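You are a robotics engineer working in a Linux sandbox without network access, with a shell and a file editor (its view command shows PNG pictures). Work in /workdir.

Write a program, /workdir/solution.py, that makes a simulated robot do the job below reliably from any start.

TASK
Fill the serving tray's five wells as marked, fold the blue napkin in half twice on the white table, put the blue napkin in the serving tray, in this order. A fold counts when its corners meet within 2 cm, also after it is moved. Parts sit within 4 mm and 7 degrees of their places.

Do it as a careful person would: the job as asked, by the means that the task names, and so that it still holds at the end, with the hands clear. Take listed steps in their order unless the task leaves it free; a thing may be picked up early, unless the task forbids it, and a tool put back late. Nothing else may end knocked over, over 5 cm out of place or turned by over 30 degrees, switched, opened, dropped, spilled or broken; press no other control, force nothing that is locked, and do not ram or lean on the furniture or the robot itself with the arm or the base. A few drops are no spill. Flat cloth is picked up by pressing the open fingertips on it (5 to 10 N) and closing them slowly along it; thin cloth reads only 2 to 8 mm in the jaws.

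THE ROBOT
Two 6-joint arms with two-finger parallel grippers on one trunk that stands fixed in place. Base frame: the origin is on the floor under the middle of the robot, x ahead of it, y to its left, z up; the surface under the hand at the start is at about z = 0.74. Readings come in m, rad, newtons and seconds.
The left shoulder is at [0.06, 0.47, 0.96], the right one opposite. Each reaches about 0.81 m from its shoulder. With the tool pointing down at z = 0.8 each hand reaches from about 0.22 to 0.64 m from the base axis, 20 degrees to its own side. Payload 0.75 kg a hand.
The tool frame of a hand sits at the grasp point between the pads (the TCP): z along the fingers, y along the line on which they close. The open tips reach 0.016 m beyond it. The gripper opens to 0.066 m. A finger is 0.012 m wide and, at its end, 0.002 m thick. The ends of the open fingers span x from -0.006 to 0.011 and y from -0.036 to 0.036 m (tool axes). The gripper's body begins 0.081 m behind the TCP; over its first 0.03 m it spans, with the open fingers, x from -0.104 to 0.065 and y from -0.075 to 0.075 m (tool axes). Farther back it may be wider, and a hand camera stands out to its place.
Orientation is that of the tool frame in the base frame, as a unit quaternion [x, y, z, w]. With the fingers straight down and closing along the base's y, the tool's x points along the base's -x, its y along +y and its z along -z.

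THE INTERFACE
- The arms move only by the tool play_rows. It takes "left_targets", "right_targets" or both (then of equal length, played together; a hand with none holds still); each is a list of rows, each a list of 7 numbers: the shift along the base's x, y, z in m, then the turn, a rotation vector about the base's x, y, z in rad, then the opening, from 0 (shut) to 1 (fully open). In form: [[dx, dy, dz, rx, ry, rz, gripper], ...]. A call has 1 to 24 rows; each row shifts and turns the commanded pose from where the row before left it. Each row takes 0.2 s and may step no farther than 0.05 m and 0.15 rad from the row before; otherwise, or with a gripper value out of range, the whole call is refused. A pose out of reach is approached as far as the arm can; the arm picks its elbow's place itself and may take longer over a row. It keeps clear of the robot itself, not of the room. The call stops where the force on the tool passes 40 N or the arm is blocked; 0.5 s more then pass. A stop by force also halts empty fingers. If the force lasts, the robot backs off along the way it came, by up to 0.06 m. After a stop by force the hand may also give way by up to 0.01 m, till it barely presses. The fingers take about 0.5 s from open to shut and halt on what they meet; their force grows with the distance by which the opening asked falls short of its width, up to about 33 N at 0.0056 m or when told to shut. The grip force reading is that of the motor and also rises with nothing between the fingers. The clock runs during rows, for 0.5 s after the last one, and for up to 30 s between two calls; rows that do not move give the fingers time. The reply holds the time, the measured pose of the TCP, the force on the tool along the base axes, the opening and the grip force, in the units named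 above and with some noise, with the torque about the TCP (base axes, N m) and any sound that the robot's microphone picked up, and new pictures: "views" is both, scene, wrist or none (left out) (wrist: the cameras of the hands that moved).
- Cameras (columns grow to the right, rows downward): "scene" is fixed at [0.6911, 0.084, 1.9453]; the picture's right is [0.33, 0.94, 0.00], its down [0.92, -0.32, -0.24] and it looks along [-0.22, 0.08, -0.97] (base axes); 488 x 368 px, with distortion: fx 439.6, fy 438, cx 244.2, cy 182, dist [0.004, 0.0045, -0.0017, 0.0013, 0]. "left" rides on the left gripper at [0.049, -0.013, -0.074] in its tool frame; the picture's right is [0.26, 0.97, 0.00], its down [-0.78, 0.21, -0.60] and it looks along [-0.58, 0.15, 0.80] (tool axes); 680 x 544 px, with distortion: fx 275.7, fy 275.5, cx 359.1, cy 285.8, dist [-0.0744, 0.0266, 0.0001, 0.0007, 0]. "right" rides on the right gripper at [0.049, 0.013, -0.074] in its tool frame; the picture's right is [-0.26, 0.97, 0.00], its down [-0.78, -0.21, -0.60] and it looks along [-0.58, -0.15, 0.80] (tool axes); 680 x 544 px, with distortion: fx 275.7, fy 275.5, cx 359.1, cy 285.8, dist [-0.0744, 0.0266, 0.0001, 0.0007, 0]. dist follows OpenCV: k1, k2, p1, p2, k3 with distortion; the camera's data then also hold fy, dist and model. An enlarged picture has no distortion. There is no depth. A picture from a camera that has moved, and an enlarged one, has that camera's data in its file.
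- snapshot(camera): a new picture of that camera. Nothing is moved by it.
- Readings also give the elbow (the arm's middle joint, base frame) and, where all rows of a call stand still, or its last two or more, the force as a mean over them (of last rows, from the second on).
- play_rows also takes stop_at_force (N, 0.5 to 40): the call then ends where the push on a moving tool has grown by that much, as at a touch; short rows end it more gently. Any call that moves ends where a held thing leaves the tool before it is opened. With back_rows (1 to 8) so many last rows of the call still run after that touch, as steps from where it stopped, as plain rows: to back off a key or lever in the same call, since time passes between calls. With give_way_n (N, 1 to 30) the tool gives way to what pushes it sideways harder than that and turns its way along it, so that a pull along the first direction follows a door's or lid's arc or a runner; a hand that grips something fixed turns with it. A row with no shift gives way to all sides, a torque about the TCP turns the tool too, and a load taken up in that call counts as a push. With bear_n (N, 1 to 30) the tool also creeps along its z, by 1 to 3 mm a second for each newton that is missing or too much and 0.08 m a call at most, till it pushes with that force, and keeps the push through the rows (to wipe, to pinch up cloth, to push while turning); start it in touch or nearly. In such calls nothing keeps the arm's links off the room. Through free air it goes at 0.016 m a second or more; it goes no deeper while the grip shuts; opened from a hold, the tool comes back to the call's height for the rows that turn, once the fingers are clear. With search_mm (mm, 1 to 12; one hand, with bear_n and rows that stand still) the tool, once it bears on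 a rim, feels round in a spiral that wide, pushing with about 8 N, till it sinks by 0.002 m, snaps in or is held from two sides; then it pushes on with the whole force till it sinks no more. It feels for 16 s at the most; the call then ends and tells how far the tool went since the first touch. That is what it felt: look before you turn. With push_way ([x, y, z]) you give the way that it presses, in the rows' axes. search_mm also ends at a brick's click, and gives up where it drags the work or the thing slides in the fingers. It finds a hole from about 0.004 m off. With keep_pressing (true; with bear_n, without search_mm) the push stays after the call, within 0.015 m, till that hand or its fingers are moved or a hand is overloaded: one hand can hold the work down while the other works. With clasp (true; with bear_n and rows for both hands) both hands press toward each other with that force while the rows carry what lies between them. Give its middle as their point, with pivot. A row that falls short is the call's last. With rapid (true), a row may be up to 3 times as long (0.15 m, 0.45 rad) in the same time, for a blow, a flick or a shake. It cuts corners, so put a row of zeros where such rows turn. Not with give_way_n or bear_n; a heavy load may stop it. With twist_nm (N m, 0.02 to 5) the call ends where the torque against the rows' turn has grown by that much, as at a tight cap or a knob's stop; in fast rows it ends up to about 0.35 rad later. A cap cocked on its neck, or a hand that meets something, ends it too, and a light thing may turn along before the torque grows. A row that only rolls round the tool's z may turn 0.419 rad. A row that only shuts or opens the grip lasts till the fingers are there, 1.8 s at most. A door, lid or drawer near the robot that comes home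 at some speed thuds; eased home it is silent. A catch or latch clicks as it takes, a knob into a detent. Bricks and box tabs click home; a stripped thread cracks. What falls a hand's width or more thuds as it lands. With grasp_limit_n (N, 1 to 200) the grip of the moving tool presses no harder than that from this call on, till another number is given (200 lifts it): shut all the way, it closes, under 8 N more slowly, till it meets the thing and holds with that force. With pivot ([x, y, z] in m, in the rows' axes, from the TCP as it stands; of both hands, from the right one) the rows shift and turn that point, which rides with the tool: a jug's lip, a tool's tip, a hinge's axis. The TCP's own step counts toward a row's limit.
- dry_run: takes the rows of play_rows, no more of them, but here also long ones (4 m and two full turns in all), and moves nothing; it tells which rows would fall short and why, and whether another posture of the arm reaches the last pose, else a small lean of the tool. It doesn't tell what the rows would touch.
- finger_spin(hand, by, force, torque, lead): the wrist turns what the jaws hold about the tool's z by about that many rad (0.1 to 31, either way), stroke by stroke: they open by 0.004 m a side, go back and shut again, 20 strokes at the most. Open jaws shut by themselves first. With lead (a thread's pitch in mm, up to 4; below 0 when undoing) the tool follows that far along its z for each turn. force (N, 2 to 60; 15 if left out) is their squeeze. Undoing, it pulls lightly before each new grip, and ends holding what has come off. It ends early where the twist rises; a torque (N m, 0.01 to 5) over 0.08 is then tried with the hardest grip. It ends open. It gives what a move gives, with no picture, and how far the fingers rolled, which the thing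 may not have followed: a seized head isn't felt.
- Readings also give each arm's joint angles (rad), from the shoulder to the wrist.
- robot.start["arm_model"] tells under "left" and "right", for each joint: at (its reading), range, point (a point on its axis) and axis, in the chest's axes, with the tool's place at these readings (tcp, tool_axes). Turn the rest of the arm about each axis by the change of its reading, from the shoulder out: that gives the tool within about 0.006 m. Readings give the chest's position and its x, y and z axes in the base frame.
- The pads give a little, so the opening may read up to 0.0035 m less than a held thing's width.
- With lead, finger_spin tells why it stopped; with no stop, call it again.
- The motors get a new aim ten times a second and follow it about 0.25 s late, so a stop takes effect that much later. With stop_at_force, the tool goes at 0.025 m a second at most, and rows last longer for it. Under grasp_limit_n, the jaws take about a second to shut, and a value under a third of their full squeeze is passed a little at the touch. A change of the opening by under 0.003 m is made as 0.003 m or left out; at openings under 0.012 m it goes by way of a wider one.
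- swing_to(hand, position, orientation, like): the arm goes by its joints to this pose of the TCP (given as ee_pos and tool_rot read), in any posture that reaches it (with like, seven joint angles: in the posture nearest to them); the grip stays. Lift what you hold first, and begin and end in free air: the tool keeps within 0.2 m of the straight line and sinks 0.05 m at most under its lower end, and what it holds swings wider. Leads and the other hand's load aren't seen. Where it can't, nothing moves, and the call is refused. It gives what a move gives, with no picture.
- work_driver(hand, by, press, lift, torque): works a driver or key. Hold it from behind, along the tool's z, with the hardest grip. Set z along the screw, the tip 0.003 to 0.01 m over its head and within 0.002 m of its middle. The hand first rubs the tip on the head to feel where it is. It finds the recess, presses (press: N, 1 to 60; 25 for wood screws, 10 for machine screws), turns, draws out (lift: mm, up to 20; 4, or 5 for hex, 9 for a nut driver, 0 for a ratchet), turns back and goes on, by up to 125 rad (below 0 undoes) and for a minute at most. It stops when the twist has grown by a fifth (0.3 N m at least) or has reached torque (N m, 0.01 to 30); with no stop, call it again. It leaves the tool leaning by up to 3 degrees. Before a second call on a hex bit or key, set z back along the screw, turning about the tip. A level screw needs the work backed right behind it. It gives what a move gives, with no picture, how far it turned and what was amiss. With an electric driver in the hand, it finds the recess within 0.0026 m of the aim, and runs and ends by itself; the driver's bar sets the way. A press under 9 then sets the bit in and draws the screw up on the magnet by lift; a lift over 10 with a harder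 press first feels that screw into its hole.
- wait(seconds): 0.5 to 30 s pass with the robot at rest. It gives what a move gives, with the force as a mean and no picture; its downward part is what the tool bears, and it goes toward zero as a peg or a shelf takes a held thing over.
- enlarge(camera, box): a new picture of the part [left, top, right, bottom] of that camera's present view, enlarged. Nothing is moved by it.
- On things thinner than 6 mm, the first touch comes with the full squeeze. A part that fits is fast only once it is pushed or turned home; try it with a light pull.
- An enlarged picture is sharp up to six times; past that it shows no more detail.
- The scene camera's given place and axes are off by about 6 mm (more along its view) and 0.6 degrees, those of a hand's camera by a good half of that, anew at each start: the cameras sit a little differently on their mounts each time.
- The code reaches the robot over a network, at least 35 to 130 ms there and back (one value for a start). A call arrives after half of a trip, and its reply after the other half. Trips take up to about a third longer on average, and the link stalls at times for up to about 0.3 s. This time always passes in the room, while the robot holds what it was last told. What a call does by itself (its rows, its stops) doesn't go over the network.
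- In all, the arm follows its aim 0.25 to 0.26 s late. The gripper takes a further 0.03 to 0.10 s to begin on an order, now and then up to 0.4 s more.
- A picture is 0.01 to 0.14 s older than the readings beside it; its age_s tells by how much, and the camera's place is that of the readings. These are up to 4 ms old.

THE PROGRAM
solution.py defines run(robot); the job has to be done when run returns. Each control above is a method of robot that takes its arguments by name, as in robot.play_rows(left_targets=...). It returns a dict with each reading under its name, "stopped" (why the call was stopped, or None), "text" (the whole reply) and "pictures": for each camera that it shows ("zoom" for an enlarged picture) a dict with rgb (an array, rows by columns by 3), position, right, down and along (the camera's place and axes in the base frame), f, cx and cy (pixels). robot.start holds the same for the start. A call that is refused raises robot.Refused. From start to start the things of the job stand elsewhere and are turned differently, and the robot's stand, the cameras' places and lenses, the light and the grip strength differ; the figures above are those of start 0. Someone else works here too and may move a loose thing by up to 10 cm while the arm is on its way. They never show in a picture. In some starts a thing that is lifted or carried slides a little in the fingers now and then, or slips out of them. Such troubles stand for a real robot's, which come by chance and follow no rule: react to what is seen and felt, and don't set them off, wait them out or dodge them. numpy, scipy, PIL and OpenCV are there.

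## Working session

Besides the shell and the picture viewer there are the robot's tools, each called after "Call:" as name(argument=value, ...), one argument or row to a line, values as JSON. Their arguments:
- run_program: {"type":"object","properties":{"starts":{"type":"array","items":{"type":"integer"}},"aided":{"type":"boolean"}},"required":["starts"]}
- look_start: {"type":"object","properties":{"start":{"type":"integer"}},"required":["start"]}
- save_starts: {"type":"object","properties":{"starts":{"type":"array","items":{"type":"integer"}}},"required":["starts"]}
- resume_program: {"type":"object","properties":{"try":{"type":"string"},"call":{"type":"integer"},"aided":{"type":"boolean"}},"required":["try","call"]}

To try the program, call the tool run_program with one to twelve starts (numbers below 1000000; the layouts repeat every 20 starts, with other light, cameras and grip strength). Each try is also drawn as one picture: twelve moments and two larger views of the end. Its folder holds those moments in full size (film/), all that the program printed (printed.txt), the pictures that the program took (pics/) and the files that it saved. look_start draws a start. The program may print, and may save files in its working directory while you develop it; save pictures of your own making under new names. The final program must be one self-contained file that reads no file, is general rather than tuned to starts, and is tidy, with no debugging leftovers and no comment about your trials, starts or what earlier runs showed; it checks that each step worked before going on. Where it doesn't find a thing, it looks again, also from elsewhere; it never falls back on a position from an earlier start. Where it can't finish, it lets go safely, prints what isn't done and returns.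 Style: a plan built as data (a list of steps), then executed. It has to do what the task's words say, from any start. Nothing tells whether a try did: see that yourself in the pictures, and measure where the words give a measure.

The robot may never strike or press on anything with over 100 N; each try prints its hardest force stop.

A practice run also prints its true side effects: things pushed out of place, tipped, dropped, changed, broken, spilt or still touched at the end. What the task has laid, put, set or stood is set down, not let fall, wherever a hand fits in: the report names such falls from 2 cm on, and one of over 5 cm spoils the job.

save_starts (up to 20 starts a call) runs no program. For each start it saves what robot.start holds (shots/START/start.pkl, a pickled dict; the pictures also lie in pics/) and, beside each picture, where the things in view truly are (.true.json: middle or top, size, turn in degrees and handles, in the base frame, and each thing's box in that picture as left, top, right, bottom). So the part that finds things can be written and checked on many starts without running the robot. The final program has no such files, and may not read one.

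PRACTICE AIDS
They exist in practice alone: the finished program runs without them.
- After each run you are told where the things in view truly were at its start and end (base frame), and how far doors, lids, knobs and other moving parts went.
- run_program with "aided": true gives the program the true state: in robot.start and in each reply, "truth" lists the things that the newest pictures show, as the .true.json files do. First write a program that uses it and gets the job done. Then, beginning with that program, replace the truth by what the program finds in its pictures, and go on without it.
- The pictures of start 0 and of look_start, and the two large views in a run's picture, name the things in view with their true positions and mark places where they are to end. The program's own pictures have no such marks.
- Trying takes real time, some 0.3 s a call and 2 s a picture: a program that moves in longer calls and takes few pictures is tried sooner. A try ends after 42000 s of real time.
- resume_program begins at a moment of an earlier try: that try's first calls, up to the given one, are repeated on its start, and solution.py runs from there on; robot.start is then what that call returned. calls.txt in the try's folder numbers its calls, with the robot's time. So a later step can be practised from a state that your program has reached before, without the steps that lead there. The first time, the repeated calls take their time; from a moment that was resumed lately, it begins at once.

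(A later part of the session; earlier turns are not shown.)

```bash
cd /workdir && cat src/b_arm.py
```

```text
# ---------------------------------------------------------------- the arms

FULL_OPENING = 0.066
TIP = np.array([0.0035, 0.0, 0.016])
FINGER_OUTLINE = np.array([[0.01593, 0.01748, -0.02], [0.00856, 0.0005, 0.01757],
                           [-0.00134, 0.00007, 0.01647], [-0.02433, 0.00638, -0.048]])
FINGER_LOOK = (1.0, 0.9, 0.9, 0.0)
MOVING_JOINTS = [0, 1, 3, 4, 5, 6]
LONGEST_SPAN = 0.586


class Trouble(Exception):
    """A step did not work out."""


def finger_outlines(width):
    return [(FINGER_OUTLINE + [0, width / 2, 0]) * [1, side, 1] for side in (-1, 1)]


def finger_edges(width):
    edges = Edges()
    for outline in finger_outlines(width):
        for index, count in enumerate((14, 5, 20)):
            ends = outline[index:index + 2]
            edges += Edges.line(*(ends if outline[0, 1] > 0 else ends[::-1]), FINGER_LOOK, count)
    return edges


class Arm:
    """One arm: its kinematics, and what the pictures have shown of how its tool truly lies.

    The error of the readings is put down to offsets of the six joints, of the tool on the wrist, and of the whole arm
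    in the scene camera's frame. Each fitted hand picture refines these offsets.
    """

    SPREAD = np.r_[0.012, 0.012, 0.015, 0.03, 0.025, 0.04, [0.001] * 3, 0.004, 0.004, 0.01, 0.015, 0.015, 0.002, 0.012]
    UNEXPLAINED = np.r_[[0.001] * 3, [0.003] * 3]

    def __init__(self, name, start):
        self.name = name
        model = start["arm_model"][name]
        chest = pose(start["chest position"], np.array(start["chest axes"]).T)
        self.joint_points = apply(chest, np.array(model["point"])[MOVING_JOINTS])
        self.joint_axes = unit(np.array(model["axis"])[MOVING_JOINTS] @ chest[:3, :3].T)
        self.rest_angles = np.array(model["at"])[MOVING_JOINTS]
        self.limits = np.array(model["range"])[MOVING_JOINTS]
        self.rest_tool = chest @ pose(model["tcp"], Rotation.from_matrix(np.array(model["tool_axes"]).T).as_matrix())
        self.shoulder = self.joint_points[1]
        self.wrist = apply(inverse(self.rest_tool), self.joint_points[4])
        self.offsets = np.zeros(len(self.SPREAD))
        self.covariance = np.diag(self.SPREAD ** 2)
        self.extra = np.zeros(6)
        self.read(start)
        self.aim, self.opening = self.reading, min(self.width, FULL_OPENING)
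        self.mount = inverse(self.reading) @ View(start["pictures"][name]).camera
        self.mount_share = 0.5

    def read(self, reply):
        name = self.name
        self.reading = pose(reply[name + "_ee_pos"], Rotation.from_quat(reply[name + "_tool_rot"]).as_matrix())
        self.angles = np.array(reply[name + "_joint angles"])[MOVING_JOINTS]
        self.width = reply[name + "_width"]
        self.force = np.array(reply.get(name + "_mean force", reply[name + "_contact_force"]))
        self.torque = np.array(reply[name + "_wrist_torque"])

    def rows(self, plan):
        """The rows of play_rows for a list of readings with their openings; too long a step is made up later."""
        rows, aim = [], self.aim
        for reading, width in plan:
            step = gap(aim, reading)
            step /= max(1.0, np.linalg.norm(step[:3]) / 0.0495, np.linalg.norm(step[3:]) / 0.148)
            rows.append([*step.tolist(), float(np.clip(width / FULL_OPENING, 0, 1))])
            aim = nudged(aim, step)
        return rows

    def kinematics(self, angles):
        """The tool's pose at these joint angles, and how it moves with each of them."""
        frame, axes, points = np.eye(4), [], []
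        for axis, point, change in zip(self.joint_axes, self.joint_points, angles - self.rest_angles):
            axes.append(frame[:3, :3] @ axis)
            points.append(apply(frame, point))
            rotation = cv2.Rodrigues(axis * change)[0]
            frame = frame @ pose(point - rotation @ point, rotation)
        tool = frame @ self.rest_tool
        return tool, np.r_[np.cross(axes, tool[:3, 3] - points).T, np.transpose(axes)]

    def angles_for(self, tool):
        """The joint angles that give this pose, with the elbow up and the wrist not flipped."""
        reach = apply(tool, self.wrist) - self.shoulder
        rest_reach = self.joint_points[4] - self.shoulder
        swing = wrap(heading(reach) - heading(rest_reach)) * self.joint_axes[0, 2]
        angles = np.r_[self.rest_angles[0] + swing, 0.3, 1.6, 0.0, 1.2, 0.0]
        angles[5] = turn_vector(tool[:3, :3] @ self.kinematics(angles)[0][:3, :3].T) @ self.kinematics(angles)[1][3:, 5]
        for _ in range(12):
            reached, slopes = self.kinematics(angles)
            step = np.linalg.solve(slopes.T @ slopes + 1e-5 * np.eye(6), slopes.T @ gap(reached, tool))
            angles = angles + step / max(1.0, 2.5 * abs(step).max())
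            if abs(step).max() < 1e-3:
                break
        return angles

    def span(self, tool):
        """How far the arm is stretched; a wrist below the shoulder counts for more, as the shoulder nears its stop."""
        reach = apply(tool, self.wrist) - self.shoulder
        return np.linalg.norm(reach) + 0.28 * max(0.0, -reach[2])

    def bearing(self, point):
        return heading(point - self.shoulder)

    def reaches(self, tool, spare=0.0):
        if self.span(tool) > LONGEST_SPAN - spare:
            return False
        angles = self.angles_for(tool)
        return bool((angles > self.limits[:, 0] + 0.12).all() and (angles < self.limits[:, 1] - 0.12).all())

    def leaning(self, tool, axis=None, spare=0.0):
        """This pose, leant about the fingertips (and about the axis, if given) just enough to be in reach."""
        tip = apply(tool, TIP)
        axis = np.cross(UP, level(self.bearing(tip))) if axis is None else axis
        options = [nudged(tool, np.r_[0, 0, 0, axis * angle * way], tip)
                   for angle in np.arange(0, 1.0, 0.01) for way in (1, -1)]
        fitting = [option for option in options if self.span(option) <= LONGEST_SPAN - spare]
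        return fitting[0] if fitting else min(options, key=self.span)

    def effects(self, reading, angles):
        """How each of the offsets shifts and turns the tool."""
        axes = np.kron(np.eye(2), reading[:3, :3])
        about_up = np.r_[np.cross(UP, reading[:3, 3] - [0.5, 0.1, 0]), UP]
        return np.c_[self.kinematics(angles)[1], axes, np.eye(6)[:, :3], about_up]

    @property
    def tool(self):
        """Where the tool truly is."""
        return nudged(self.reading, self.effects(self.reading, self.angles) @ self.offsets + self.extra)

    def reading_for(self, tool):
        """The reading at which the tool truly has this pose."""
        error = self.effects(tool, self.angles_for(tool)) @ self.offsets + self.extra
        return nudged(tool, -error)

    def run_up(self, reading):
        """A pose just short of this one for every joint; coming from there, friction holds the arm back alike."""
        slopes = self.kinematics(self.angles_for(reading))[1]
        sideways = -np.sign(slopes[:3, 0] @ slopes[:3, 3])
        return nudged(reading, -slopes @ np.radians([0.9, 2.2, -1.5, 2.0 * sideways, -2.2, 2.0]))

    def find_mount(self, view):
        """Finds where the hand camera sits on the tool from the outline of the fingers."""
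        edges = finger_edges(self.width)
        across, along = np.arange(-0.010, 0.0101, 0.0014), np.arange(-0.018, 0.0181, 0.003)
        shifts = grid(across, across, along) @ self.mount[:3, :3].T
        rough = best_camera(view, edges, self.mount, np.zeros(3), np.c_[shifts, 0 * shifts], 4)
        spread = np.r_[[0.006] * 3, [0.005] * 3]
        fit = Fit(view, lambda x: edges, lambda x: nudged(self.mount, x * spread), gap(self.mount, rough) / spread)
        if fit.share > self.mount_share and fit.count > 40:
            self.mount, self.mount_share = nudged(self.mount, fit.x * spread), fit.share

    def view(self, picture):
        """A hand picture with the camera's true pose as far as known, and the fingers marked as hiding the rest."""
        view = View(picture)
        if self.mount_share < 0.75 and self.width > 0.06:
            self.find_mount(view)
        view.camera = self.tool @ self.mount
        for back, tip, far_tip, root in finger_outlines(self.width):
            outline = np.r_[np.linspace(tip + 1.8 * (back - tip), tip, 8),
                            np.linspace(far_tip, far_tip + 1.3 * (root - far_tip), 8)]
            pixels = view.project(outline, self.mount)
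            border = view.size[0] * (tip[1] > 0)
            rest = [[pixels[-1, 0], 2 * view.size[1]], [border, 2 * view.size[1]], [border, pixels[0, 1]]]
            cv2.fillPoly(view.hidden, [np.r_[pixels, rest].astype(np.int32)], 1)
        view.hidden = cv2.dilate(view.hidden, np.ones((5, 5)))
        return view

    def take_bearings(self, view, edges_from, least=50):
        """Refines the offsets from known edges in a hand picture; edges_from(eye) gives those seen from there."""
        effects = self.effects(self.reading, self.angles)
        root = np.linalg.cholesky(self.covariance)
        steps = np.c_[effects @ root, np.diag(self.UNEXPLAINED)]
        expected = effects @ self.offsets
        tool = nudged(self.reading, expected)
        camera, guess = tool @ self.mount, np.zeros(steps.shape[1])
        edges = edges_from(camera[:3, 3])
        doubt = np.linalg.norm(steps, axis=1)
        if doubt[3:].max() > 0.012 or doubt[:3].max() > 0.004:
            shifts, turns = np.arange(-0.036, 0.0361, 0.006), np.arange(-0.12, 0.121, 0.03)
            rough = best_camera(view, edges, camera, tool[:3, 3], grid(shifts, shifts, [0], [0], [0], turns), 5)
            shifts, turns = np.array([-0.005, 0, 0.005]), np.arange(-0.03, 0.031, 0.015)
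            rough = best_camera(view, edges, rough, tool[:3, 3], grid(shifts, shifts, shifts, turns, turns, turns), 3)
            guess = np.linalg.pinv(steps) @ gap(tool, rough @ inverse(self.mount))
        fit = Fit(view, lambda x: edges, lambda x: nudged(self.reading, expected + steps @ x) @ self.mount, guess)
        note("bearings", self.name, fit.count, round(fit.share, 2), round(np.linalg.norm(fit.x), 1), 1e3 * (steps @ fit.x))
        if fit.count < least or fit.share < 0.6 or np.linalg.norm(fit.x) > 6:
            return False
        size = len(self.offsets)
        self.offsets = self.offsets + root @ fit.x[:size]
        self.covariance = root @ fit.covariance[:size, :size] @ root.T + np.diag((0.01 * self.SPREAD) ** 2)
        self.extra = self.UNEXPLAINED * fit.x[size:]
        view.camera = self.tool @ self.mount
        return True


def between(start, end, share):
    return nudged(start, share * gap(start, end))


def straight(start, end, step):
    """Poses from after start up to end, no farther apart than step."""
    way = gap(start, end)
    count = int(max(1, np.ceil(np.linalg.norm(way[:3]) / step), np.ceil(np.linalg.norm(way[3:]) / 0.14)))
    return [nudged(start, way * (index + 1) / count) for index in range(count)]


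def raised(tool, height):
    return pose(tool[:3, 3] + UP * height, tool)


def tip_at(point, axes):
    """The tool pose that puts the middle between the fingertips at this point."""
    return pose(point - axes[:3, :3] @ TIP, axes)


class Body:
    """The robot: moves its arms to true poses and takes its pictures."""

    def __init__(self, robot):
        self.robot = robot
        self.arms = {name: Arm(name, robot.start) for name in HANDS}
        self.left, self.right = self.arms["left"], self.arms["right"]
        self.overview = View(robot.start["pictures"]["scene"])
        self.pictures = {}
        for arm in self.arms.values():
            arm.view(robot.start["pictures"][arm.name])

    def play(self, ways, openings=None, **options):
        """Plays a list of readings for each arm, a row each; returns why the arms stopped early, if they did.

        An arm's opening is one number, reached gradually, or a list with one for each row. Where an arm falls a
        little short of a row, the remaining rows are played all the same.
        """
        count = max(len(way) for way in ways.values())
        plans = {}
        for arm, way in ways.items():
            opening = (openings or {}).get(arm, arm.opening)
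            widths = opening if np.ndim(opening) else np.linspace(arm.opening, opening, count + 1)[1:]
            plans[arm] = list(zip(way + way[-1:] * (count - len(way)), widths))
        done = 0
        while done < count:
            last = min(done + 24, count)
            rows = {arm.name + "_targets": arm.rows(plan[done:last]) for arm, plan in plans.items()}
            reply = self.robot.play_rows(**rows, **{key: value for key, value in options.items()
                                                    if last == count or key != "views"})
            short = re.search(r"out of reach.*?row (\d+)", reply["text"])
            done = done + int(short.group(1)) if short else last
            self.pictures = reply["pictures"]
            for arm in self.arms.values():
                arm.read(reply)
            trace(self, reply, plans)
            for arm, plan in plans.items():
                arm.aim, arm.opening = plan[done - 1]
                lag = np.linalg.norm(gap(arm.reading, arm.aim)[:3])
                if short and lag > 0.04:
                    arm.aim = arm.reading
                    raise Trouble("a pose is out of the arm's reach")
                if reply["stopped"] or lag > 0.025 or "bear_n" in options or f"{arm.name} hand out of" in reply["text"]:
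                    arm.aim = arm.reading
            if reply["stopped"]:
                return reply["stopped"]
        return None

    def route(self, arm, tools, step):
        way = [arm.aim]
        for tool in tools:
            way += straight(way[-1], arm.reading_for(tool), step)
        return way[1:]

    def move(self, goals, openings=None, step=0.045, rest=0, **options):
        """Moves each arm through its true pose or list of them; the arms start together."""
        ways = {arm: self.route(arm, goal if isinstance(goal, list) else [goal], step) for arm, goal in goals.items()}
        return self.play({arm: way + way[-1:] * rest for arm, way in ways.items()}, openings, **options)

    def grip(self, openings, rows=1, **options):
        return self.play({arm: [arm.aim] * rows for arm in openings}, openings, **options)

    def settle(self, goals, via=None, openings=None, within=(0.0007, 0.006), tries=3, **options):
        """Brings the arms to their true poses despite the joints' friction, by way of the poses in via."""
        readings = {arm: arm.reading_for(goal) for arm, goal in goals.items()}
        for attempt in range(tries):
            ways = {}
            for arm, reading in readings.items():
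                way = [arm.aim] + self.route(arm, (via or {}).get(arm, []) if attempt == 0 else [], 0.045)
                start = arm.run_up(reading)
                ways[arm] = way[1:] + straight(way[-1], start, 0.045) + [start, between(start, reading, 0.6), reading, reading]
            stopped = self.play(ways, openings, **(options if tries == 1 else {}))
            if stopped:
                raise Trouble(f"an arm was stopped on its way ({stopped})")
            errors = {arm: gap(arm.reading, reading) for arm, reading in readings.items()}
            for arm in readings:
                note("settle", arm.name, 1e3 * errors[arm][:3], np.degrees(errors[arm][3:]))
                arm.aim = arm.reading
            readings = {arm: readings[arm] for arm, error in errors.items()
                        if np.linalg.norm(error[:3]) > within[0] or np.linalg.norm(error[3:]) > within[1]}
            if not readings:
                break

    def hand_view(self, arm):
        """What the hand camera shows now."""
        if arm.name not in self.pictures:
            self.pictures.update(self.robot.snapshot(camera=arm.name)["pictures"])
        return arm.view(self.pictures[arm.name])

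    def scene_view(self, points=None):
        """A new picture from the scene camera, enlarged round the points if there are any."""
        if points is None:
            return View(self.robot.snapshot(camera="scene")["pictures"]["scene"])
        pixels = self.overview.project(points)
        low = np.clip(pixels.min(0), 0, self.overview.size - 20)
        high = np.clip(pixels.max(0), low + 20, self.overview.size)
        return View(self.robot.enlarge(camera="scene", box=[int(v) for v in (*low, *high)])["pictures"]["zoom"])
```

```bash
cd /workdir && cat dev/base.py && cat src/z_dev.py
```

```text
PARK = {"left": pose([0.24, 0.56, 1.0], pointing_down(0.0)), "right": pose([0.24, -0.50, 1.0], pointing_down(0.0))}
DOWN = [0, 0, -1]
def table_points(low=(0.24, -0.34), high=(0.72, 0.24)):
    return grid([low[0], high[0]], [low[1], high[1]], [TABLE_Z])
def park(body, arms, yaw=0.0):
    body.move({a: [a.leaning(raised(a.tool @ pose([0, 0, -0.03]), max(0, 0.90 - a.tool[2, 3])), spare=0.015), pose(PARK[a.name][:3, 3], pointing_down(yaw * (1 if a.name == "right" else -1)))] for a in arms}, step=0.049)
def look(body, tag, height=CLOTH_Z, points=None):
    c = Cloth(body.scene_view(table_points() if points is None else points), height); nap(tag)
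    f, sides = c.box(); note("seen", 1e3 * f[:2, 3], np.degrees(heading(f[:3, 0])).round(1), 1e3 * sides, round(c.share, 3), len(c.squares)); return c
class Grip:
    def __init__(s, tool, opening, inward=None, sweep=0.0, tilt=(0, 0), hover=0.012):
        s.tool, s.opening, s.inward, s.sweep, s.tilt, s.hover = tool, opening, np.zeros(3) if inward is None else inward, sweep, np.radians(tilt), hover
    def at(s, share):
        """pose when the fingers have come this share of their way"""
        angle = s.tilt[0] + share * (s.tilt[1] - s.tilt[0])
        return nudged(s.tool, np.r_[s.inward * s.sweep * share * s.opening / 2, angle * np.cross(s.inward, UP)], apply(s.tool, TIP))
def pinch(body, cloth, grips, force, tilt=0.9, via=None, lift=0.04, rows=11):
    body.move({a: (via or {}).get(a, []) + [a.leaning(raised(g.at(0), 0.08), g.tool[:3, 1], 0.004)] for a, g in grips.items()}, {a: g.opening for a, g in grips.items()}, rest=1, views="wrist")
    for a in grips: a.take_bearings(body.hand_view(a), lambda eye: cloth.edges)
    goals = {}
    for a, g in grips.items():
        t = g.at(0); out = level(a.bearing(t[:3, 3]))
        goals[a] = nudged(t, np.r_[UP * g.hover - (0.0015 + 0.00045 * force) * out, np.radians(tilt) * np.cross(UP, out)], apply(t, TIP))
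    body.settle(goals, within=(0.0015, 0.006), tries=3)
    body.grip({a: g.opening for a, g in grips.items()}, rows=10, bear_n=force, push_way=DOWN, views="wrist")
    for a, g in grips.items():
        t = g.at(0); e = gap(t, a.tool); note("pressed", a.name, 1e3 * e[:3], np.degrees(e[3:]))
    ways, widths = {}, {}
    for a, g in grips.items():
        widths[a] = list(np.linspace(g.opening, 0.013, rows + 1)[1:]) + [0.0] * 4
        ways[a] = [nudged(a.aim, gap(g.at(0), g.at(1 - w / g.opening))) @ pose([0.001 * ((i + 1) % 2), 0, 0]) for i, w in enumerate(widths[a])]
    body.play(ways, widths, bear_n=force, push_way=DOWN, views="wrist")
    for a, g in grips.items():
        e = gap(g.at(1), a.tool); note("closed", a.name, 1e3 * e[:3], np.degrees(e[3:]), "WIDTH", round(a.width * 1e3, 1))
    nap("closed")
    body.move({a: raised(a.tool, lift) for a in grips}, step=0.02, rest=1, views="wrist")
    for a in grips: a.aim = a.reading
    return all(a.width > 0.0012 for a in grips)
def carry(body, spots, origin, end, length, roll, extra=0.03, over=0.0, ratio=1.18, release=0.02, taut=0.0, hook=None):
    rel = {a: inverse(origin) @ t for a, t in spots.items()}
    rel = {a: pose(t[:3, 3] + [0, np.sign(t[1, 3]) * taut / 2, 0], t) for a, t in rel.items()}
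    def at(frame): return {a: a.leaning(frame @ rel[a], spare=0.012) for a in spots}
    def go(frames, step, **k):
        poses = [at(f) for f in frames]; body.move({a: [p[a] for p in poses] for a in spots}, step=step, **k)
    def back(d, h, r=0.0): return end @ pose([-d, 0, h], turn([0, r, 0]))
    run = ratio * length + extra; high = length + 0.02 + over
    top = raised(pose(origin[:3, 3] + [-0.02, 0, 0], origin), high); start = back(run, high, roll / 2)
    go([between(origin, top, 0.5), top] + [between(top, start, k / 4) for k in range(1, 5)], 0.025, rest=2, views="both"); nap("hanging")
    if hook: hook()
    down = [back(run, length + 0.02, roll / 2)] * (over > 0)
    go(down + [back((run + extra) / 2, length / 2 + 0.017, roll * 0.75), back(extra, 0.014, roll), back(0, 0.004, roll)], 0.018, rest=1)
    for a in spots: a.aim = a.reading
    go([back(0, 0.012, roll)], 0.02, rest=1, views="both"); nap("laid")
    for a in spots: a.aim = a.reading
    body.grip({a: release for a in spots})
    go([back(-0.022, 0.018, roll / 2), back(-0.03, 0.05), back(-0.02, 0.1)], 0.015, views="wrist")
def run(robot):
    try: trial(robot)
    except Trouble as t: say("TROUBLE", t)
def corners(): return np.array(TRUTH["blue napkin"]["own_corners"]) * 1e3
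def worst(tag):
    if not TRUTH: return 0
    c = corners(); w = np.linalg.norm(c[:, None] - c, axis=2).max(); say("WORST", tag, round(w), (c - c.mean(0)).round().astype(int)[:, :2].tolist()); return w
def fold1(body, end, opening=0.047, taut=0.0, yaw1=0.0, away=False, extra=0.03):
    L, R = body.left, body.right
    park(body, (L, R), 0.8); c = look(body, "start"); w = Weave(c); map_truth(c)
    pts = {a: apply(w.frame, w.at(0.0, side * (HALF_SIDE - 0.018))) for a, side in ((L, 1), (R, -1))}
    across = heading(pts[R] - pts[L]); spots = {}
    for a, yaw in ((L, across), (R, across + np.pi)):
        t = tip_at(pts[a], pointing_down(yaw)); spots[a] = a.leaning(t, t[:3, 1], 0.012)
    if not pinch(body, c, {a: Grip(t, opening) for a, t in spots.items()}, 4): raise Trouble("FAILED pinch 1")
    carry(body, spots, flat((pts[L] + pts[R]) / 2, across - np.pi / 2 + np.pi * away), flat(end, np.pi + yaw1 + np.pi * away), 0.181 - opening / 2, np.radians(15), taut=taut, extra=extra)
    return w

SEEN = [np.eye(3)[:2]]
def corner_of(outline, frame, signs, reach=0.035):
    local = apply(inverse(frame), outline)[:, :2] * signs
    near = local[np.linalg.norm(local - local[local.sum(1).argmax()], axis=1) < reach]
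    return apply(frame, np.r_[near.max(0) * signs, 0])
def map_truth(c):
    if not TRUTH: return
    f = c.box()[0]; seen = np.array([corner_of(c.outline, f, np.array(s), 0.01)[:2] for s in ((-1, 1), (-1, -1), (1, -1), (1, 1))])
    SEEN[0] = cv2.estimateAffinePartial2D(corners()[:, :2] / 1e3, seen, method=cv2.LMEDS)[0]
    note("truth map residual", 1e3 * (seen_corners()[:, :2] - seen).ravel())
def seen_corners():
    c = corners() / 1e3; return np.c_[np.c_[c[:, :2], np.ones(4)] @ SEEN[0].T, c[:, 2]]
HAND_BOXES = np.array([[[-0.026, -0.076, -0.098], [0.026, 0.076, -0.068]], [[-0.106, -0.023, -0.135], [-0.03, 0.023, -0.092]], [[0.02, -0.03, -0.088], [0.066, 0.03, -0.062]],
                       [[-0.03, -0.03, -0.23], [0.03, 0.03, -0.098]], [[-0.027, -0.06, -0.068], [0.027, 0.06, -0.04]]])
HAND_POINTS = np.concatenate([grid(*np.linspace(low, high, 5).T) for low, high in HAND_BOXES])
def clearance(one, other):
    p = apply(inverse(one) @ other, HAND_POINTS)[:, None]
    return np.linalg.norm(np.maximum(np.maximum(HAND_BOXES[:, 0] - p, p - HAND_BOXES[:, 1]), 0), axis=2).min()
def keep(name, view):
    pickle.dump({k: (v.astype(np.uint8) if k == "rgb" else v) for k, v in view.__dict__.items() if k != "_blurred"}, open(f"{name}.pkl", "wb"))
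def caught(grip_arm, which):
    tip = apply(grip_arm.tool, TIP); c = seen_corners()[which]
    note("corners from the tip", (1e3 * (c - tip)).round().astype(int).tolist(), "width", round(1e3 * grip_arm.width, 1))
    return bool((c[:, 2] > tip[2] - 0.028).all() and (np.linalg.norm(c - tip, axis=1) < 0.05).all())
def approach(body, nears, goals):
    """comes to the goals without turning back, making up for the lag seen on the way"""
    body.move(nears, step=0.02, rest=1)
    ways = {}
    for a, goal in goals.items():
        lag = gap(a.reading, a.aim); note("lag", a.name, 1e3 * lag[:3], np.degrees(lag[3:]))
        ways[a] = straight(a.aim, nudged(a.reading_for(goal), lag), 0.012); ways[a] += ways[a][-1:]
    body.play(ways, views="wrist")
    for a, goal in goals.items(): e = gap(goal, a.tool); note("arrived", a.name, 1e3 * e[:3], np.degrees(e[3:]))


# ---- development aids
import time, os, pickle
np.set_printoptions(precision=1, suppress=True, linewidth=200)
T0 = time.time()
CALLS = [0]
TRUTH = {}
LOG = open("log.txt", "w") if "runs" in os.getcwd() else None
def say(*a): print(*a, file=LOG, flush=True)
def note(*a): say("   ", *a)
def trace(body, reply, plans):
    odd = [l for l in reply["text"].split("\n") if not l.startswith(("left_", "right_", "chest", "t:")) and "joints allow" not in l]
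    o = f'[{CALLS[0]}] t={reply["t"]:.1f} ({time.time()-T0:.0f})'
    for arm in plans: o += f' | {arm.name[0]} {1e3*arm.tool[:3,3]} F{arm.force} T{100*arm.torque} w{1e3*arm.width:.1f}'
    say(o, *odd, reply["stopped"] or "")
class Spy:
    def __init__(s, robot):
        s._r = robot; s.start = robot.start; s.Refused = robot.Refused; s.log = [("start", {}, robot.start)]; s._see(robot.start)
    def _see(s, r):
        seen = set()
        for t in r.get("truth") or []:
            if t["name"] not in seen: TRUTH[t["name"]] = t; seen.add(t["name"])
    def __getattr__(s, name):
        def call(**k):
            r = getattr(s._r, name)(**k); CALLS[0] += 1; s._see(r); s.log.append((name, k, r)); return r
        return call
def nap(tag=""):
    t = TRUTH.get("blue napkin")
    if t is None: return
    c = np.array(t["own_corners"]); d = lambda i, j: round(1e3 * np.linalg.norm(c[i] - c[j]))
    say("    NAPKIN", tag, (1e3 * c).round().astype(int).tolist(), t["top_z"], t["lies_open"], "d03 d12 d01 d23 d02 d13", d(0, 3), d(1, 2), d(0, 1), d(2, 3), d(0, 2), d(1, 3)); return c
def start_number():
    import re
    return int(re.search(r"start(\d+)", os.getcwd()).group(1))
```

```bash
cd /workdir && cat src/c_cloth_see.py && cat dev/e6.py
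```

```text
# ---------------------------------------------------------------- seeing the napkin

CLOTH_Z = TABLE_Z + 0.0015
CHECK_LOOK = (0.85, 0.52, 0.17, 0.25)
CHECK_PITCH, STRIPE, CHECKS = 0.0603, 0.0133, 6
HALF_SIDE = CHECKS * CHECK_PITCH / 2
WORK_AREA = ((0.16, -0.42), (0.86, 0.62))


class Map:
    """A picture redrawn as seen from straight above, on a level plane; rows run along x and columns along y."""

    def __init__(self, view, low, high, height, cell=0.001):
        self.low, self.cell, self.height = np.array(low[:2], float), cell, height
        axes = [np.arange(a, b, cell) for a, b in zip(low[:2], high[:2])]
        self.points = grid(*axes, [height]).reshape(len(axes[0]), len(axes[1]), 3)
        pixels = view.project(self.points)
        self.seen = view.sees(pixels, 0)
        self.rgb = view.colour(pixels, 0.5) * self.seen[..., None]
        bright = self.rgb[self.seen] if self.seen.any() else np.ones((1, 3))
        self.white = np.median(bright[bright.min(1) >= np.percentile(bright.min(1), 85)], 0)
        self.shade = self.rgb / np.maximum(self.white, 1)

    def place(self, columns_rows):
        cells = np.asarray(columns_rows, float).reshape(-1, 2)[:, ::-1]
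        return np.c_[self.low + cells * self.cell, np.full(len(cells), self.height)]

    def cells(self, points):
        return ((np.asarray(points)[..., :2] - self.low) / self.cell)[..., ::-1]

    def blueness(self):
        red, _, blue = np.moveaxis(self.shade, -1, 0)
        return (blue - red) / (blue + red + 0.1)


def check_edges(plan):
    """The outlines of the napkin's dark squares."""
    dark = plan.blueness() > 0.27
    red = cv2.GaussianBlur(plan.shade[..., 0], (0, 0), 0.8)
    slope = np.stack(np.gradient(cv2.GaussianBlur(red, (0, 0), 1.2))[::-1], -1)
    edges = Edges()
    for outline in cv2.findContours(dark.astype(np.uint8), cv2.RETR_LIST, cv2.CHAIN_APPROX_NONE)[0]:
        if cv2.contourArea(outline) * plan.cell ** 2 < 4e-4:
            continue
        cells = outline[::8, 0].astype(np.float32)
        outward = unit(sample(slope, cells))
        offsets = np.arange(-4, 4.1, 0.25)
        rise = np.maximum(np.gradient(sample(red, cells[:, None] + outward[:, None] * offsets[:, None]), axis=1), 0)
        weights = np.maximum(rise - 0.5 * rise.max(1, keepdims=True), 0) + 1e-9
        cells = cells + outward * ((weights * offsets).sum(1) / weights.sum(1))[:, None]
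        across = np.c_[outward[:, ::-1], np.zeros(len(cells))]
        edges += Edges(plan.place(cells), np.cross(UP, across), [CHECK_LOOK] * len(cells))[rise.sum(1) > 0.2]
    return edges


def flat(point, yaw):
    """A frame on the table."""
    return pose([point[0], point[1], TABLE_Z], turn(UP * yaw))


def rigid_fit(points, places):
    """The level shift and turn that take the points closest to the places."""
    a, b = points - points.mean(0), places - places.mean(0)
    rotation = turn(UP * np.arctan2(np.cross(a, b)[:, 2].sum(), (a * b)[:, :2].sum()))
    return pose(places.mean(0) - rotation @ points.mean(0), rotation)


class Cloth:
    """What a picture shows of the napkin: its outline, the middles of its whole dark squares, and their edges."""

    def __init__(self, view, height=CLOTH_Z, area=WORK_AREA):
        self.plan = plan = Map(view, *area, height)
        self.blue = blue = cv2.GaussianBlur(plan.blueness(), (0, 0), 1.0) * (plan.shade[..., 2] > 0.3)
        cloth = cv2.morphologyEx((blue > 0.045).astype(np.uint8), cv2.MORPH_CLOSE, np.ones((5, 5)))
        labels, count = ndimage.label(cv2.morphologyEx(cloth, cv2.MORPH_OPEN, np.ones((3, 3))))
        darks = ndimage.sum(blue > 0.27, labels, np.arange(count + 1))
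        if darks[1:].max(initial=0) * plan.cell ** 2 < 0.003:
            raise Trouble("the napkin is not in sight")
        mask = ndimage.binary_fill_holes(labels == 1 + darks[1:].argmax())
        self.outline = plan.place(cv2.findContours(mask.astype(np.uint8), cv2.RETR_EXTERNAL, cv2.CHAIN_APPROX_NONE)[0][0])
        self.share = mask.sum() * plan.cell ** 2 / (2 * HALF_SIDE) ** 2
        self.edges = check_edges(plan)
        red = cv2.GaussianBlur(plan.shade[..., 0], (0, 0), 0.8)
        dark = mask & (red < (np.median(red[mask & (blue > 0.27)]) + np.median(red[mask & (blue < 0.2)])) / 2)
        dark = cv2.morphologyEx(dark.astype(np.uint8), cv2.MORPH_OPEN, np.ones((7, 7)))
        _, _, stats, middles = cv2.connectedComponentsWithStats(dark)
        sizes = stats[:, cv2.CC_STAT_AREA] * (plan.cell / (CHECK_PITCH - STRIPE)) ** 2
        self.squares = plan.place(middles[(sizes > 0.8) & (sizes < 1.25)])

    def box(self):
        """The frame of the smallest rectangle round the outline, turned by 45 degrees at most, and its sides."""
        corners = cv2.boxPoints(cv2.minAreaRect(self.outline[:, :2].astype(np.float32)))
        frame = flat(corners.mean(0), wrap(4 * heading(corners[1] - corners[0])) / 4)
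        return frame, np.ptp(apply(inverse(frame), self.outline), axis=0)[:2]

    def blueness_at(self, points):
        return sample(self.blue, self.plan.cells(points))


class Weave:
    """The napkin's own shape, taken while it lies open: where its threads run, in a frame at its middle."""

    def __init__(self, cloth):
        frame, _ = cloth.box()
        if len(cloth.squares) < 30:
            raise Trouble("the napkin is not seen lying open")
        local = apply(inverse(frame), cloth.squares)[:, :2]
        index = np.round((local - (local.min(0) + local.max(0)) / 2) / CHECK_PITCH - 0.5) + 0.5
        self.threads = np.c_[index * CHECK_PITCH, np.zeros(len(index))]
        for axis, way in enumerate(np.eye(3)[:2]):
            beyond = [cloth.squares[index[:, axis] * side > 2] + side * CHECK_PITCH / 2 * frame[:3, axis] for side in (-1, 1)]
            low, high = (np.median(cloth.blueness_at(points)) for points in beyond)
            self.threads += np.sign(low - high) * STRIPE / 2 * way
        self.frame = rigid_fit(self.threads, cloth.squares)
        self.squares = apply(inverse(self.frame), cloth.squares)
        nearness = self.nearness(self.threads)
        self.weights = np.linalg.solve(nearness + 0.01 * np.eye(len(nearness)), self.squares - self.threads)

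    def nearness(self, threads):
        distances = np.linalg.norm(np.reshape(threads, (-1, 1, 3)) - self.threads, axis=2)
        return np.exp(-0.5 * (distances / 0.08) ** 2)

    def at(self, along, across):
        """Where the point that far from the middle, counted along the threads, lies in the napkin's frame."""
        threads = np.stack(np.broadcast_arrays(along, across, 0.0), -1)
        return threads + (self.nearness(threads) @ self.weights).reshape(threads.shape)

    def top_layer(self, cloth, guess, uppermost):
        """The napkin's frame as it lies for the part that is uppermost (a test on thread places), from a guess."""
        own = self.squares[uppermost(self.threads)]
        for reach in (0.029, 0.015, 0.006):
            distances = np.linalg.norm(apply(guess, own)[:, None] - cloth.squares, axis=2)
            matched = distances.min(1, initial=1) < reach
            if matched.sum() < max(2, len(own) / 2):
                raise Trouble("the napkin's top layer does not lie flat")
            guess = rigid_fit(own[matched], cloth.squares[distances.argmin(1)[matched]])
        return guess
def corner_grip(arm, corner, along, side, kind, layers, facing, lean=0.0, sweep=0.0):
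    """kind: 1 along the diagonal, 2 across the end edge, 3 across the diagonal; returns the grip and the held pose"""
    diagonal = unit(along + side); tilt = np.array([1.0, 2.0]) * 1.5 * layers
    if kind == 1: inward, inner, opening = -diagonal, corner - 0.050 * diagonal, 0.058
    if kind == 2: inward, inner, opening = -along, corner - 0.040 * along - 0.017 * side, 0.050
    if kind == 4: inward = -unit(along + 0.45 * side); inner, opening = corner - 0.036 * along - 0.026 * side, 0.052
    if kind == 3: inward, inner, opening, tilt, sweep = unit(along - side), corner - 0.030 * diagonal, 0.065, 0 * tilt, 0
    middle = inner - inward * opening / 2 * (kind != 3)
    yaw = heading(inward) + np.pi / 2; yaw += np.pi * (np.cos(yaw - facing) < 0)
    t = tip_at(middle + UP * 0.0005 * layers, pointing_down(yaw, lean)); t = arm.leaning(t, t[:3, 1], 0.012)
    g = Grip(t, opening, inward, sweep, np.minimum(tilt, 10), hover=0.012 + 0.002 * layers)
    g.held = pose(t[:3, 3] + inner - middle, t); g.spread = -inward * (kind != 3)
    return g
def caught(grip_arm, which):
    tip = apply(grip_arm.tool, TIP); c = seen_corners()[which]
    note("corners from the tip", (1e3 * (c - tip)).round().astype(int).tolist(), "width", round(1e3 * grip_arm.width, 1))
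    return bool((c[:, 2] > tip[2] - 0.028).all() and (np.linalg.norm(c - tip, axis=1) < 0.05).all())
def let_go(body, grips, tools, opening=0.04):
    shares = np.linspace(0, 1, 6)[1:]
    ways = {a: [nudged(a.aim, np.r_[g.spread * s * opening / 2, 0, 0, 0]) @ pose([0.001 * (i % 2), 0, 0]) for i, s in enumerate(shares)] for a, g in grips.items()}
    body.play(ways, {a: list(np.linspace(0.014, opening, 5)) for a in grips}, views="wrist"); nap("opened")
    body.move({a: [raised(a.tool, 0.02), a.leaning(raised(a.tool, 0.09))] for a in grips}, step=0.02)
def approach(body, nears, goals):
    """comes to the goals without turning back, making up for the lag seen on the way"""
    body.move(nears, step=0.02, rest=1)
    ways = {}
    for a, goal in goals.items():
        lag = gap(a.reading, a.aim); note("lag", a.name, 1e3 * lag[:3], np.degrees(lag[3:]))
        ways[a] = straight(a.aim, nudged(a.reading_for(goal), lag), 0.012); ways[a] += ways[a][-1:]
    body.play(ways, views="wrist")
    for a, goal in goals.items(): e = gap(goal, a.tool); note("arrived", a.name, 1e3 * e[:3], np.degrees(e[3:]))
def plan2(L, R, outline, frame, kind, rkind, sweep):
    along, across = frame[:3, 1], frame[:3, 0]
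    far, near = corner_of(outline, frame, np.array([1, 1])), corner_of(outline, frame, np.array([-1, 1]))
    grips = {L: corner_grip(L, far, along, across, kind, 2, heading(across) + {1: -0.8, 2: 0, 3: -2.4}[kind], np.radians({1: -10, 2: -8, 3: 18}[kind]), sweep=sweep),
             R: corner_grip(R, near, along, -across, rkind, 3, heading(across), np.radians(24), sweep=sweep)}
    origin = flat((far + near) / 2, heading(far - near) + np.pi / 2)
    return grips, origin, far
def apart(tools, least=0.05):
    tools = {a: a.leaning(t, spare=0.012) for a, t in tools.items()}
    for _ in range(15):
        if len(tools) < 2 or clearance(*tools.values()) > least: break
        tips = [apply(t, TIP) for t in tools.values()]; axis = unit(np.cross(UP, tips[0] - tips[1]))
        for (a, t), tip, way in zip(list(tools.items()), tips, (1, -1)):
            option = nudged(t, np.r_[0, 0, 0, axis * way * 0.03], tip)
            if a.span(option) < LONGEST_SPAN - 0.008 and option[2, 2] < -0.8: tools[a] = option
    return tools
def zway(origin, end, inset=0.04):
    free = 0.362 - inset
    def back(x, h): return end @ pose([x + inset, 0, h])
    top = back(0.015, free + 0.025)
    up = [origin @ pose([-0.015, 0, 0.06]), raised(between(origin @ pose([-0.1, 0, 0]), flat(top[:3, 3], heading(top[:3, 0])), 0.15), 0.2), raised(between(origin @ pose([-0.1, 0, 0]), flat(top[:3, 3], heading(top[:3, 0])), 0.5), free + 0.01), top]
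    down = [back(0.0, free + 0.005), back(-0.11, 0.235), back(-0.215, 0.148)]
    over = [back(-0.17, 0.135), back(-0.125, 0.118), back(-0.085, 0.085)]
    return up, down, over
def trial(robot):
    s = start_number(); body = Body(Spy(robot)); L, R = body.left, body.right
    kind, force, rkind, sweep, last = 1 + s % 3, (5, 9)[s % 2], (2, 4)[s // 2 % 2], 0.6 * (s // 4 % 2), 1 + (s + s // 3) % 3
    say("VARIANT", kind, force, rkind, sweep, last)
    way = [L.aim] + [pose([0.45, 0.2, 0.95], pointing_down(np.radians(y))) for y in (0, 45, 75, 90, 105, 120, 130)]
    note(robot.dry_run(left_targets=[np.r_[gap(p, q), 1].tolist() for p, q in zip(way, way[1:])])["text"][-300:])
    fold1(body, (0.36, -0.095), yaw1=np.radians(10))
    for attempt in range(3):
        park(body, (L, R), 0.0); c = look(body, "fold1", TABLE_Z + 0.0035, table_points((0.24, -0.32), (0.6, 0.2)))
        grips, origin, far = plan2(L, R, c.outline, c.box()[0], kind, rkind, sweep)
        note("corner", 1e3 * far, "truth", (1e3 * seen_corners()[[0, 3], :2]).ravel(), "clear", round(1e3 * clearance(grips[L].at(0), grips[R].at(0))))
        via = {L: [pose([0.48, 0.25, 0.92], grips[L].tool)], R: [pose([0.30, -0.2, 0.92], grips[R].tool)]}
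        pinch(body, c, grips, force, via=via, lift=0.06); nap("lifted")
        good = caught(L, [0, 3]) and R.width > 0.0012; say("PINCH2", kind, force, sweep, good, "right", rkind, round(1e3 * R.width, 1))
        if good: break
        body.move({a: raised(g.held, 0.004) for a, g in grips.items()}, step=0.02); let_go(body, grips, None); kind = kind % 3 + 1
    else: return
    rel = {a: inverse(origin) @ g.held for a, g in grips.items()}
    end = flat((0.315, 0.0), np.radians(178))
    def at(frame): return apart({a: frame @ rel[a] for a in rel})
    def go(frames, step, **k):
        poses = [at(f) for f in frames]; body.move({a: [p[a] for p in poses] for a in rel}, step=step, **k)
    up, down, over = zway(origin, end)
    go(up[1:], 0.03, rest=2, views="both"); nap("hanging")
    go(down, 0.02, views="wrist"); nap("half laid")
    go(over, 0.02, rest=1, views="both"); nap("over")
    for a in rel: keep("over_" + a.name, body.hand_view(a))
    keep("over_scene", body.scene_view(table_points((0.24, -0.16), (0.56, 0.16))))
    target = apply(end, np.r_[(apply(inverse(end), seen_corners()[[1, 2]])[:, :2] * [1, -1]).max(0) * [1, -1], 0])
    own = apply(end @ inverse(origin), far); note("target", 1e3 * target, "nominal", 1e3 * own, "tools", *[1e3 * a.tool[:3, 3] for a in rel])
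    end = pose(end[:3, 3] + target - own, end)
    approach(body, at(end @ pose([-0.015, 0, 0.045])), at(raised(end, 0.012))); nap("laid")
    for a in rel: keep("laid_" + a.name, body.hand_view(a))
    for a, g in grips.items(): g.spread = (end @ inverse(origin))[:3, :3] @ g.spread
    let_go(body, grips, None)
    for attempt in range(3):
        park(body, (L, R) if attempt == 0 else (L,), 0.0); c = look(body, "fold2", TABLE_Z + 0.006, table_points((0.26, -0.16), (0.58, 0.16)))
        if worst("fold2") > 45: return
        frame = c.box()[0]; corner = corner_of(c.outline, frame, np.array([-1, 1]))
        g = corner_grip(L, corner, -frame[:3, 0], frame[:3, 1], last, 4, np.radians({1: 45, 2: -90, 3: -45}[last]), sweep=sweep)
        pinch(body, c, {L: g}, force, lift=0.06); nap("lifted")
        good = caught(L, [0, 1, 2, 3]); say("PINCH4", last, force, sweep, good)
        if good: break
        body.move({L: raised(g.held, 0.008)}, step=0.02); let_go(body, {L: g}, None); last = last % 3 + 1
    else: return
    origin = flat(corner, heading(frame[:3, 1] - frame[:3, 0])); rel = {L: inverse(origin) @ g.held}; end = flat((0.29, 0.05), np.pi)
    body.move({R: tip_at(np.array([0.44, -0.3, 0.87]), pointing_down(np.radians(80), np.radians(15)))})
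    go([origin @ pose([-0.06, 0, 0.15]), origin @ pose([-0.12, 0, 0.25]), end @ pose([-0.24, 0, 0.25])], 0.03, rest=2, views="both"); nap("hanging"); body.hand_view(R)
    go([end @ pose([-0.235, 0, 0.22]), end @ pose([-0.11, 0, 0.115]), end @ pose([-0.02, 0, 0.02]), end @ pose([0, 0, 0.008])], 0.02, rest=1, views="both"); nap("laid")
    g.spread = (end @ inverse(origin))[:3, :3] @ g.spread; let_go(body, {L: g}, None)
    park(body, (L,)); look(body, "moved", TABLE_Z + 0.007, table_points((0.24, -0.12), (0.62, 0.24))); worst("moved")
```

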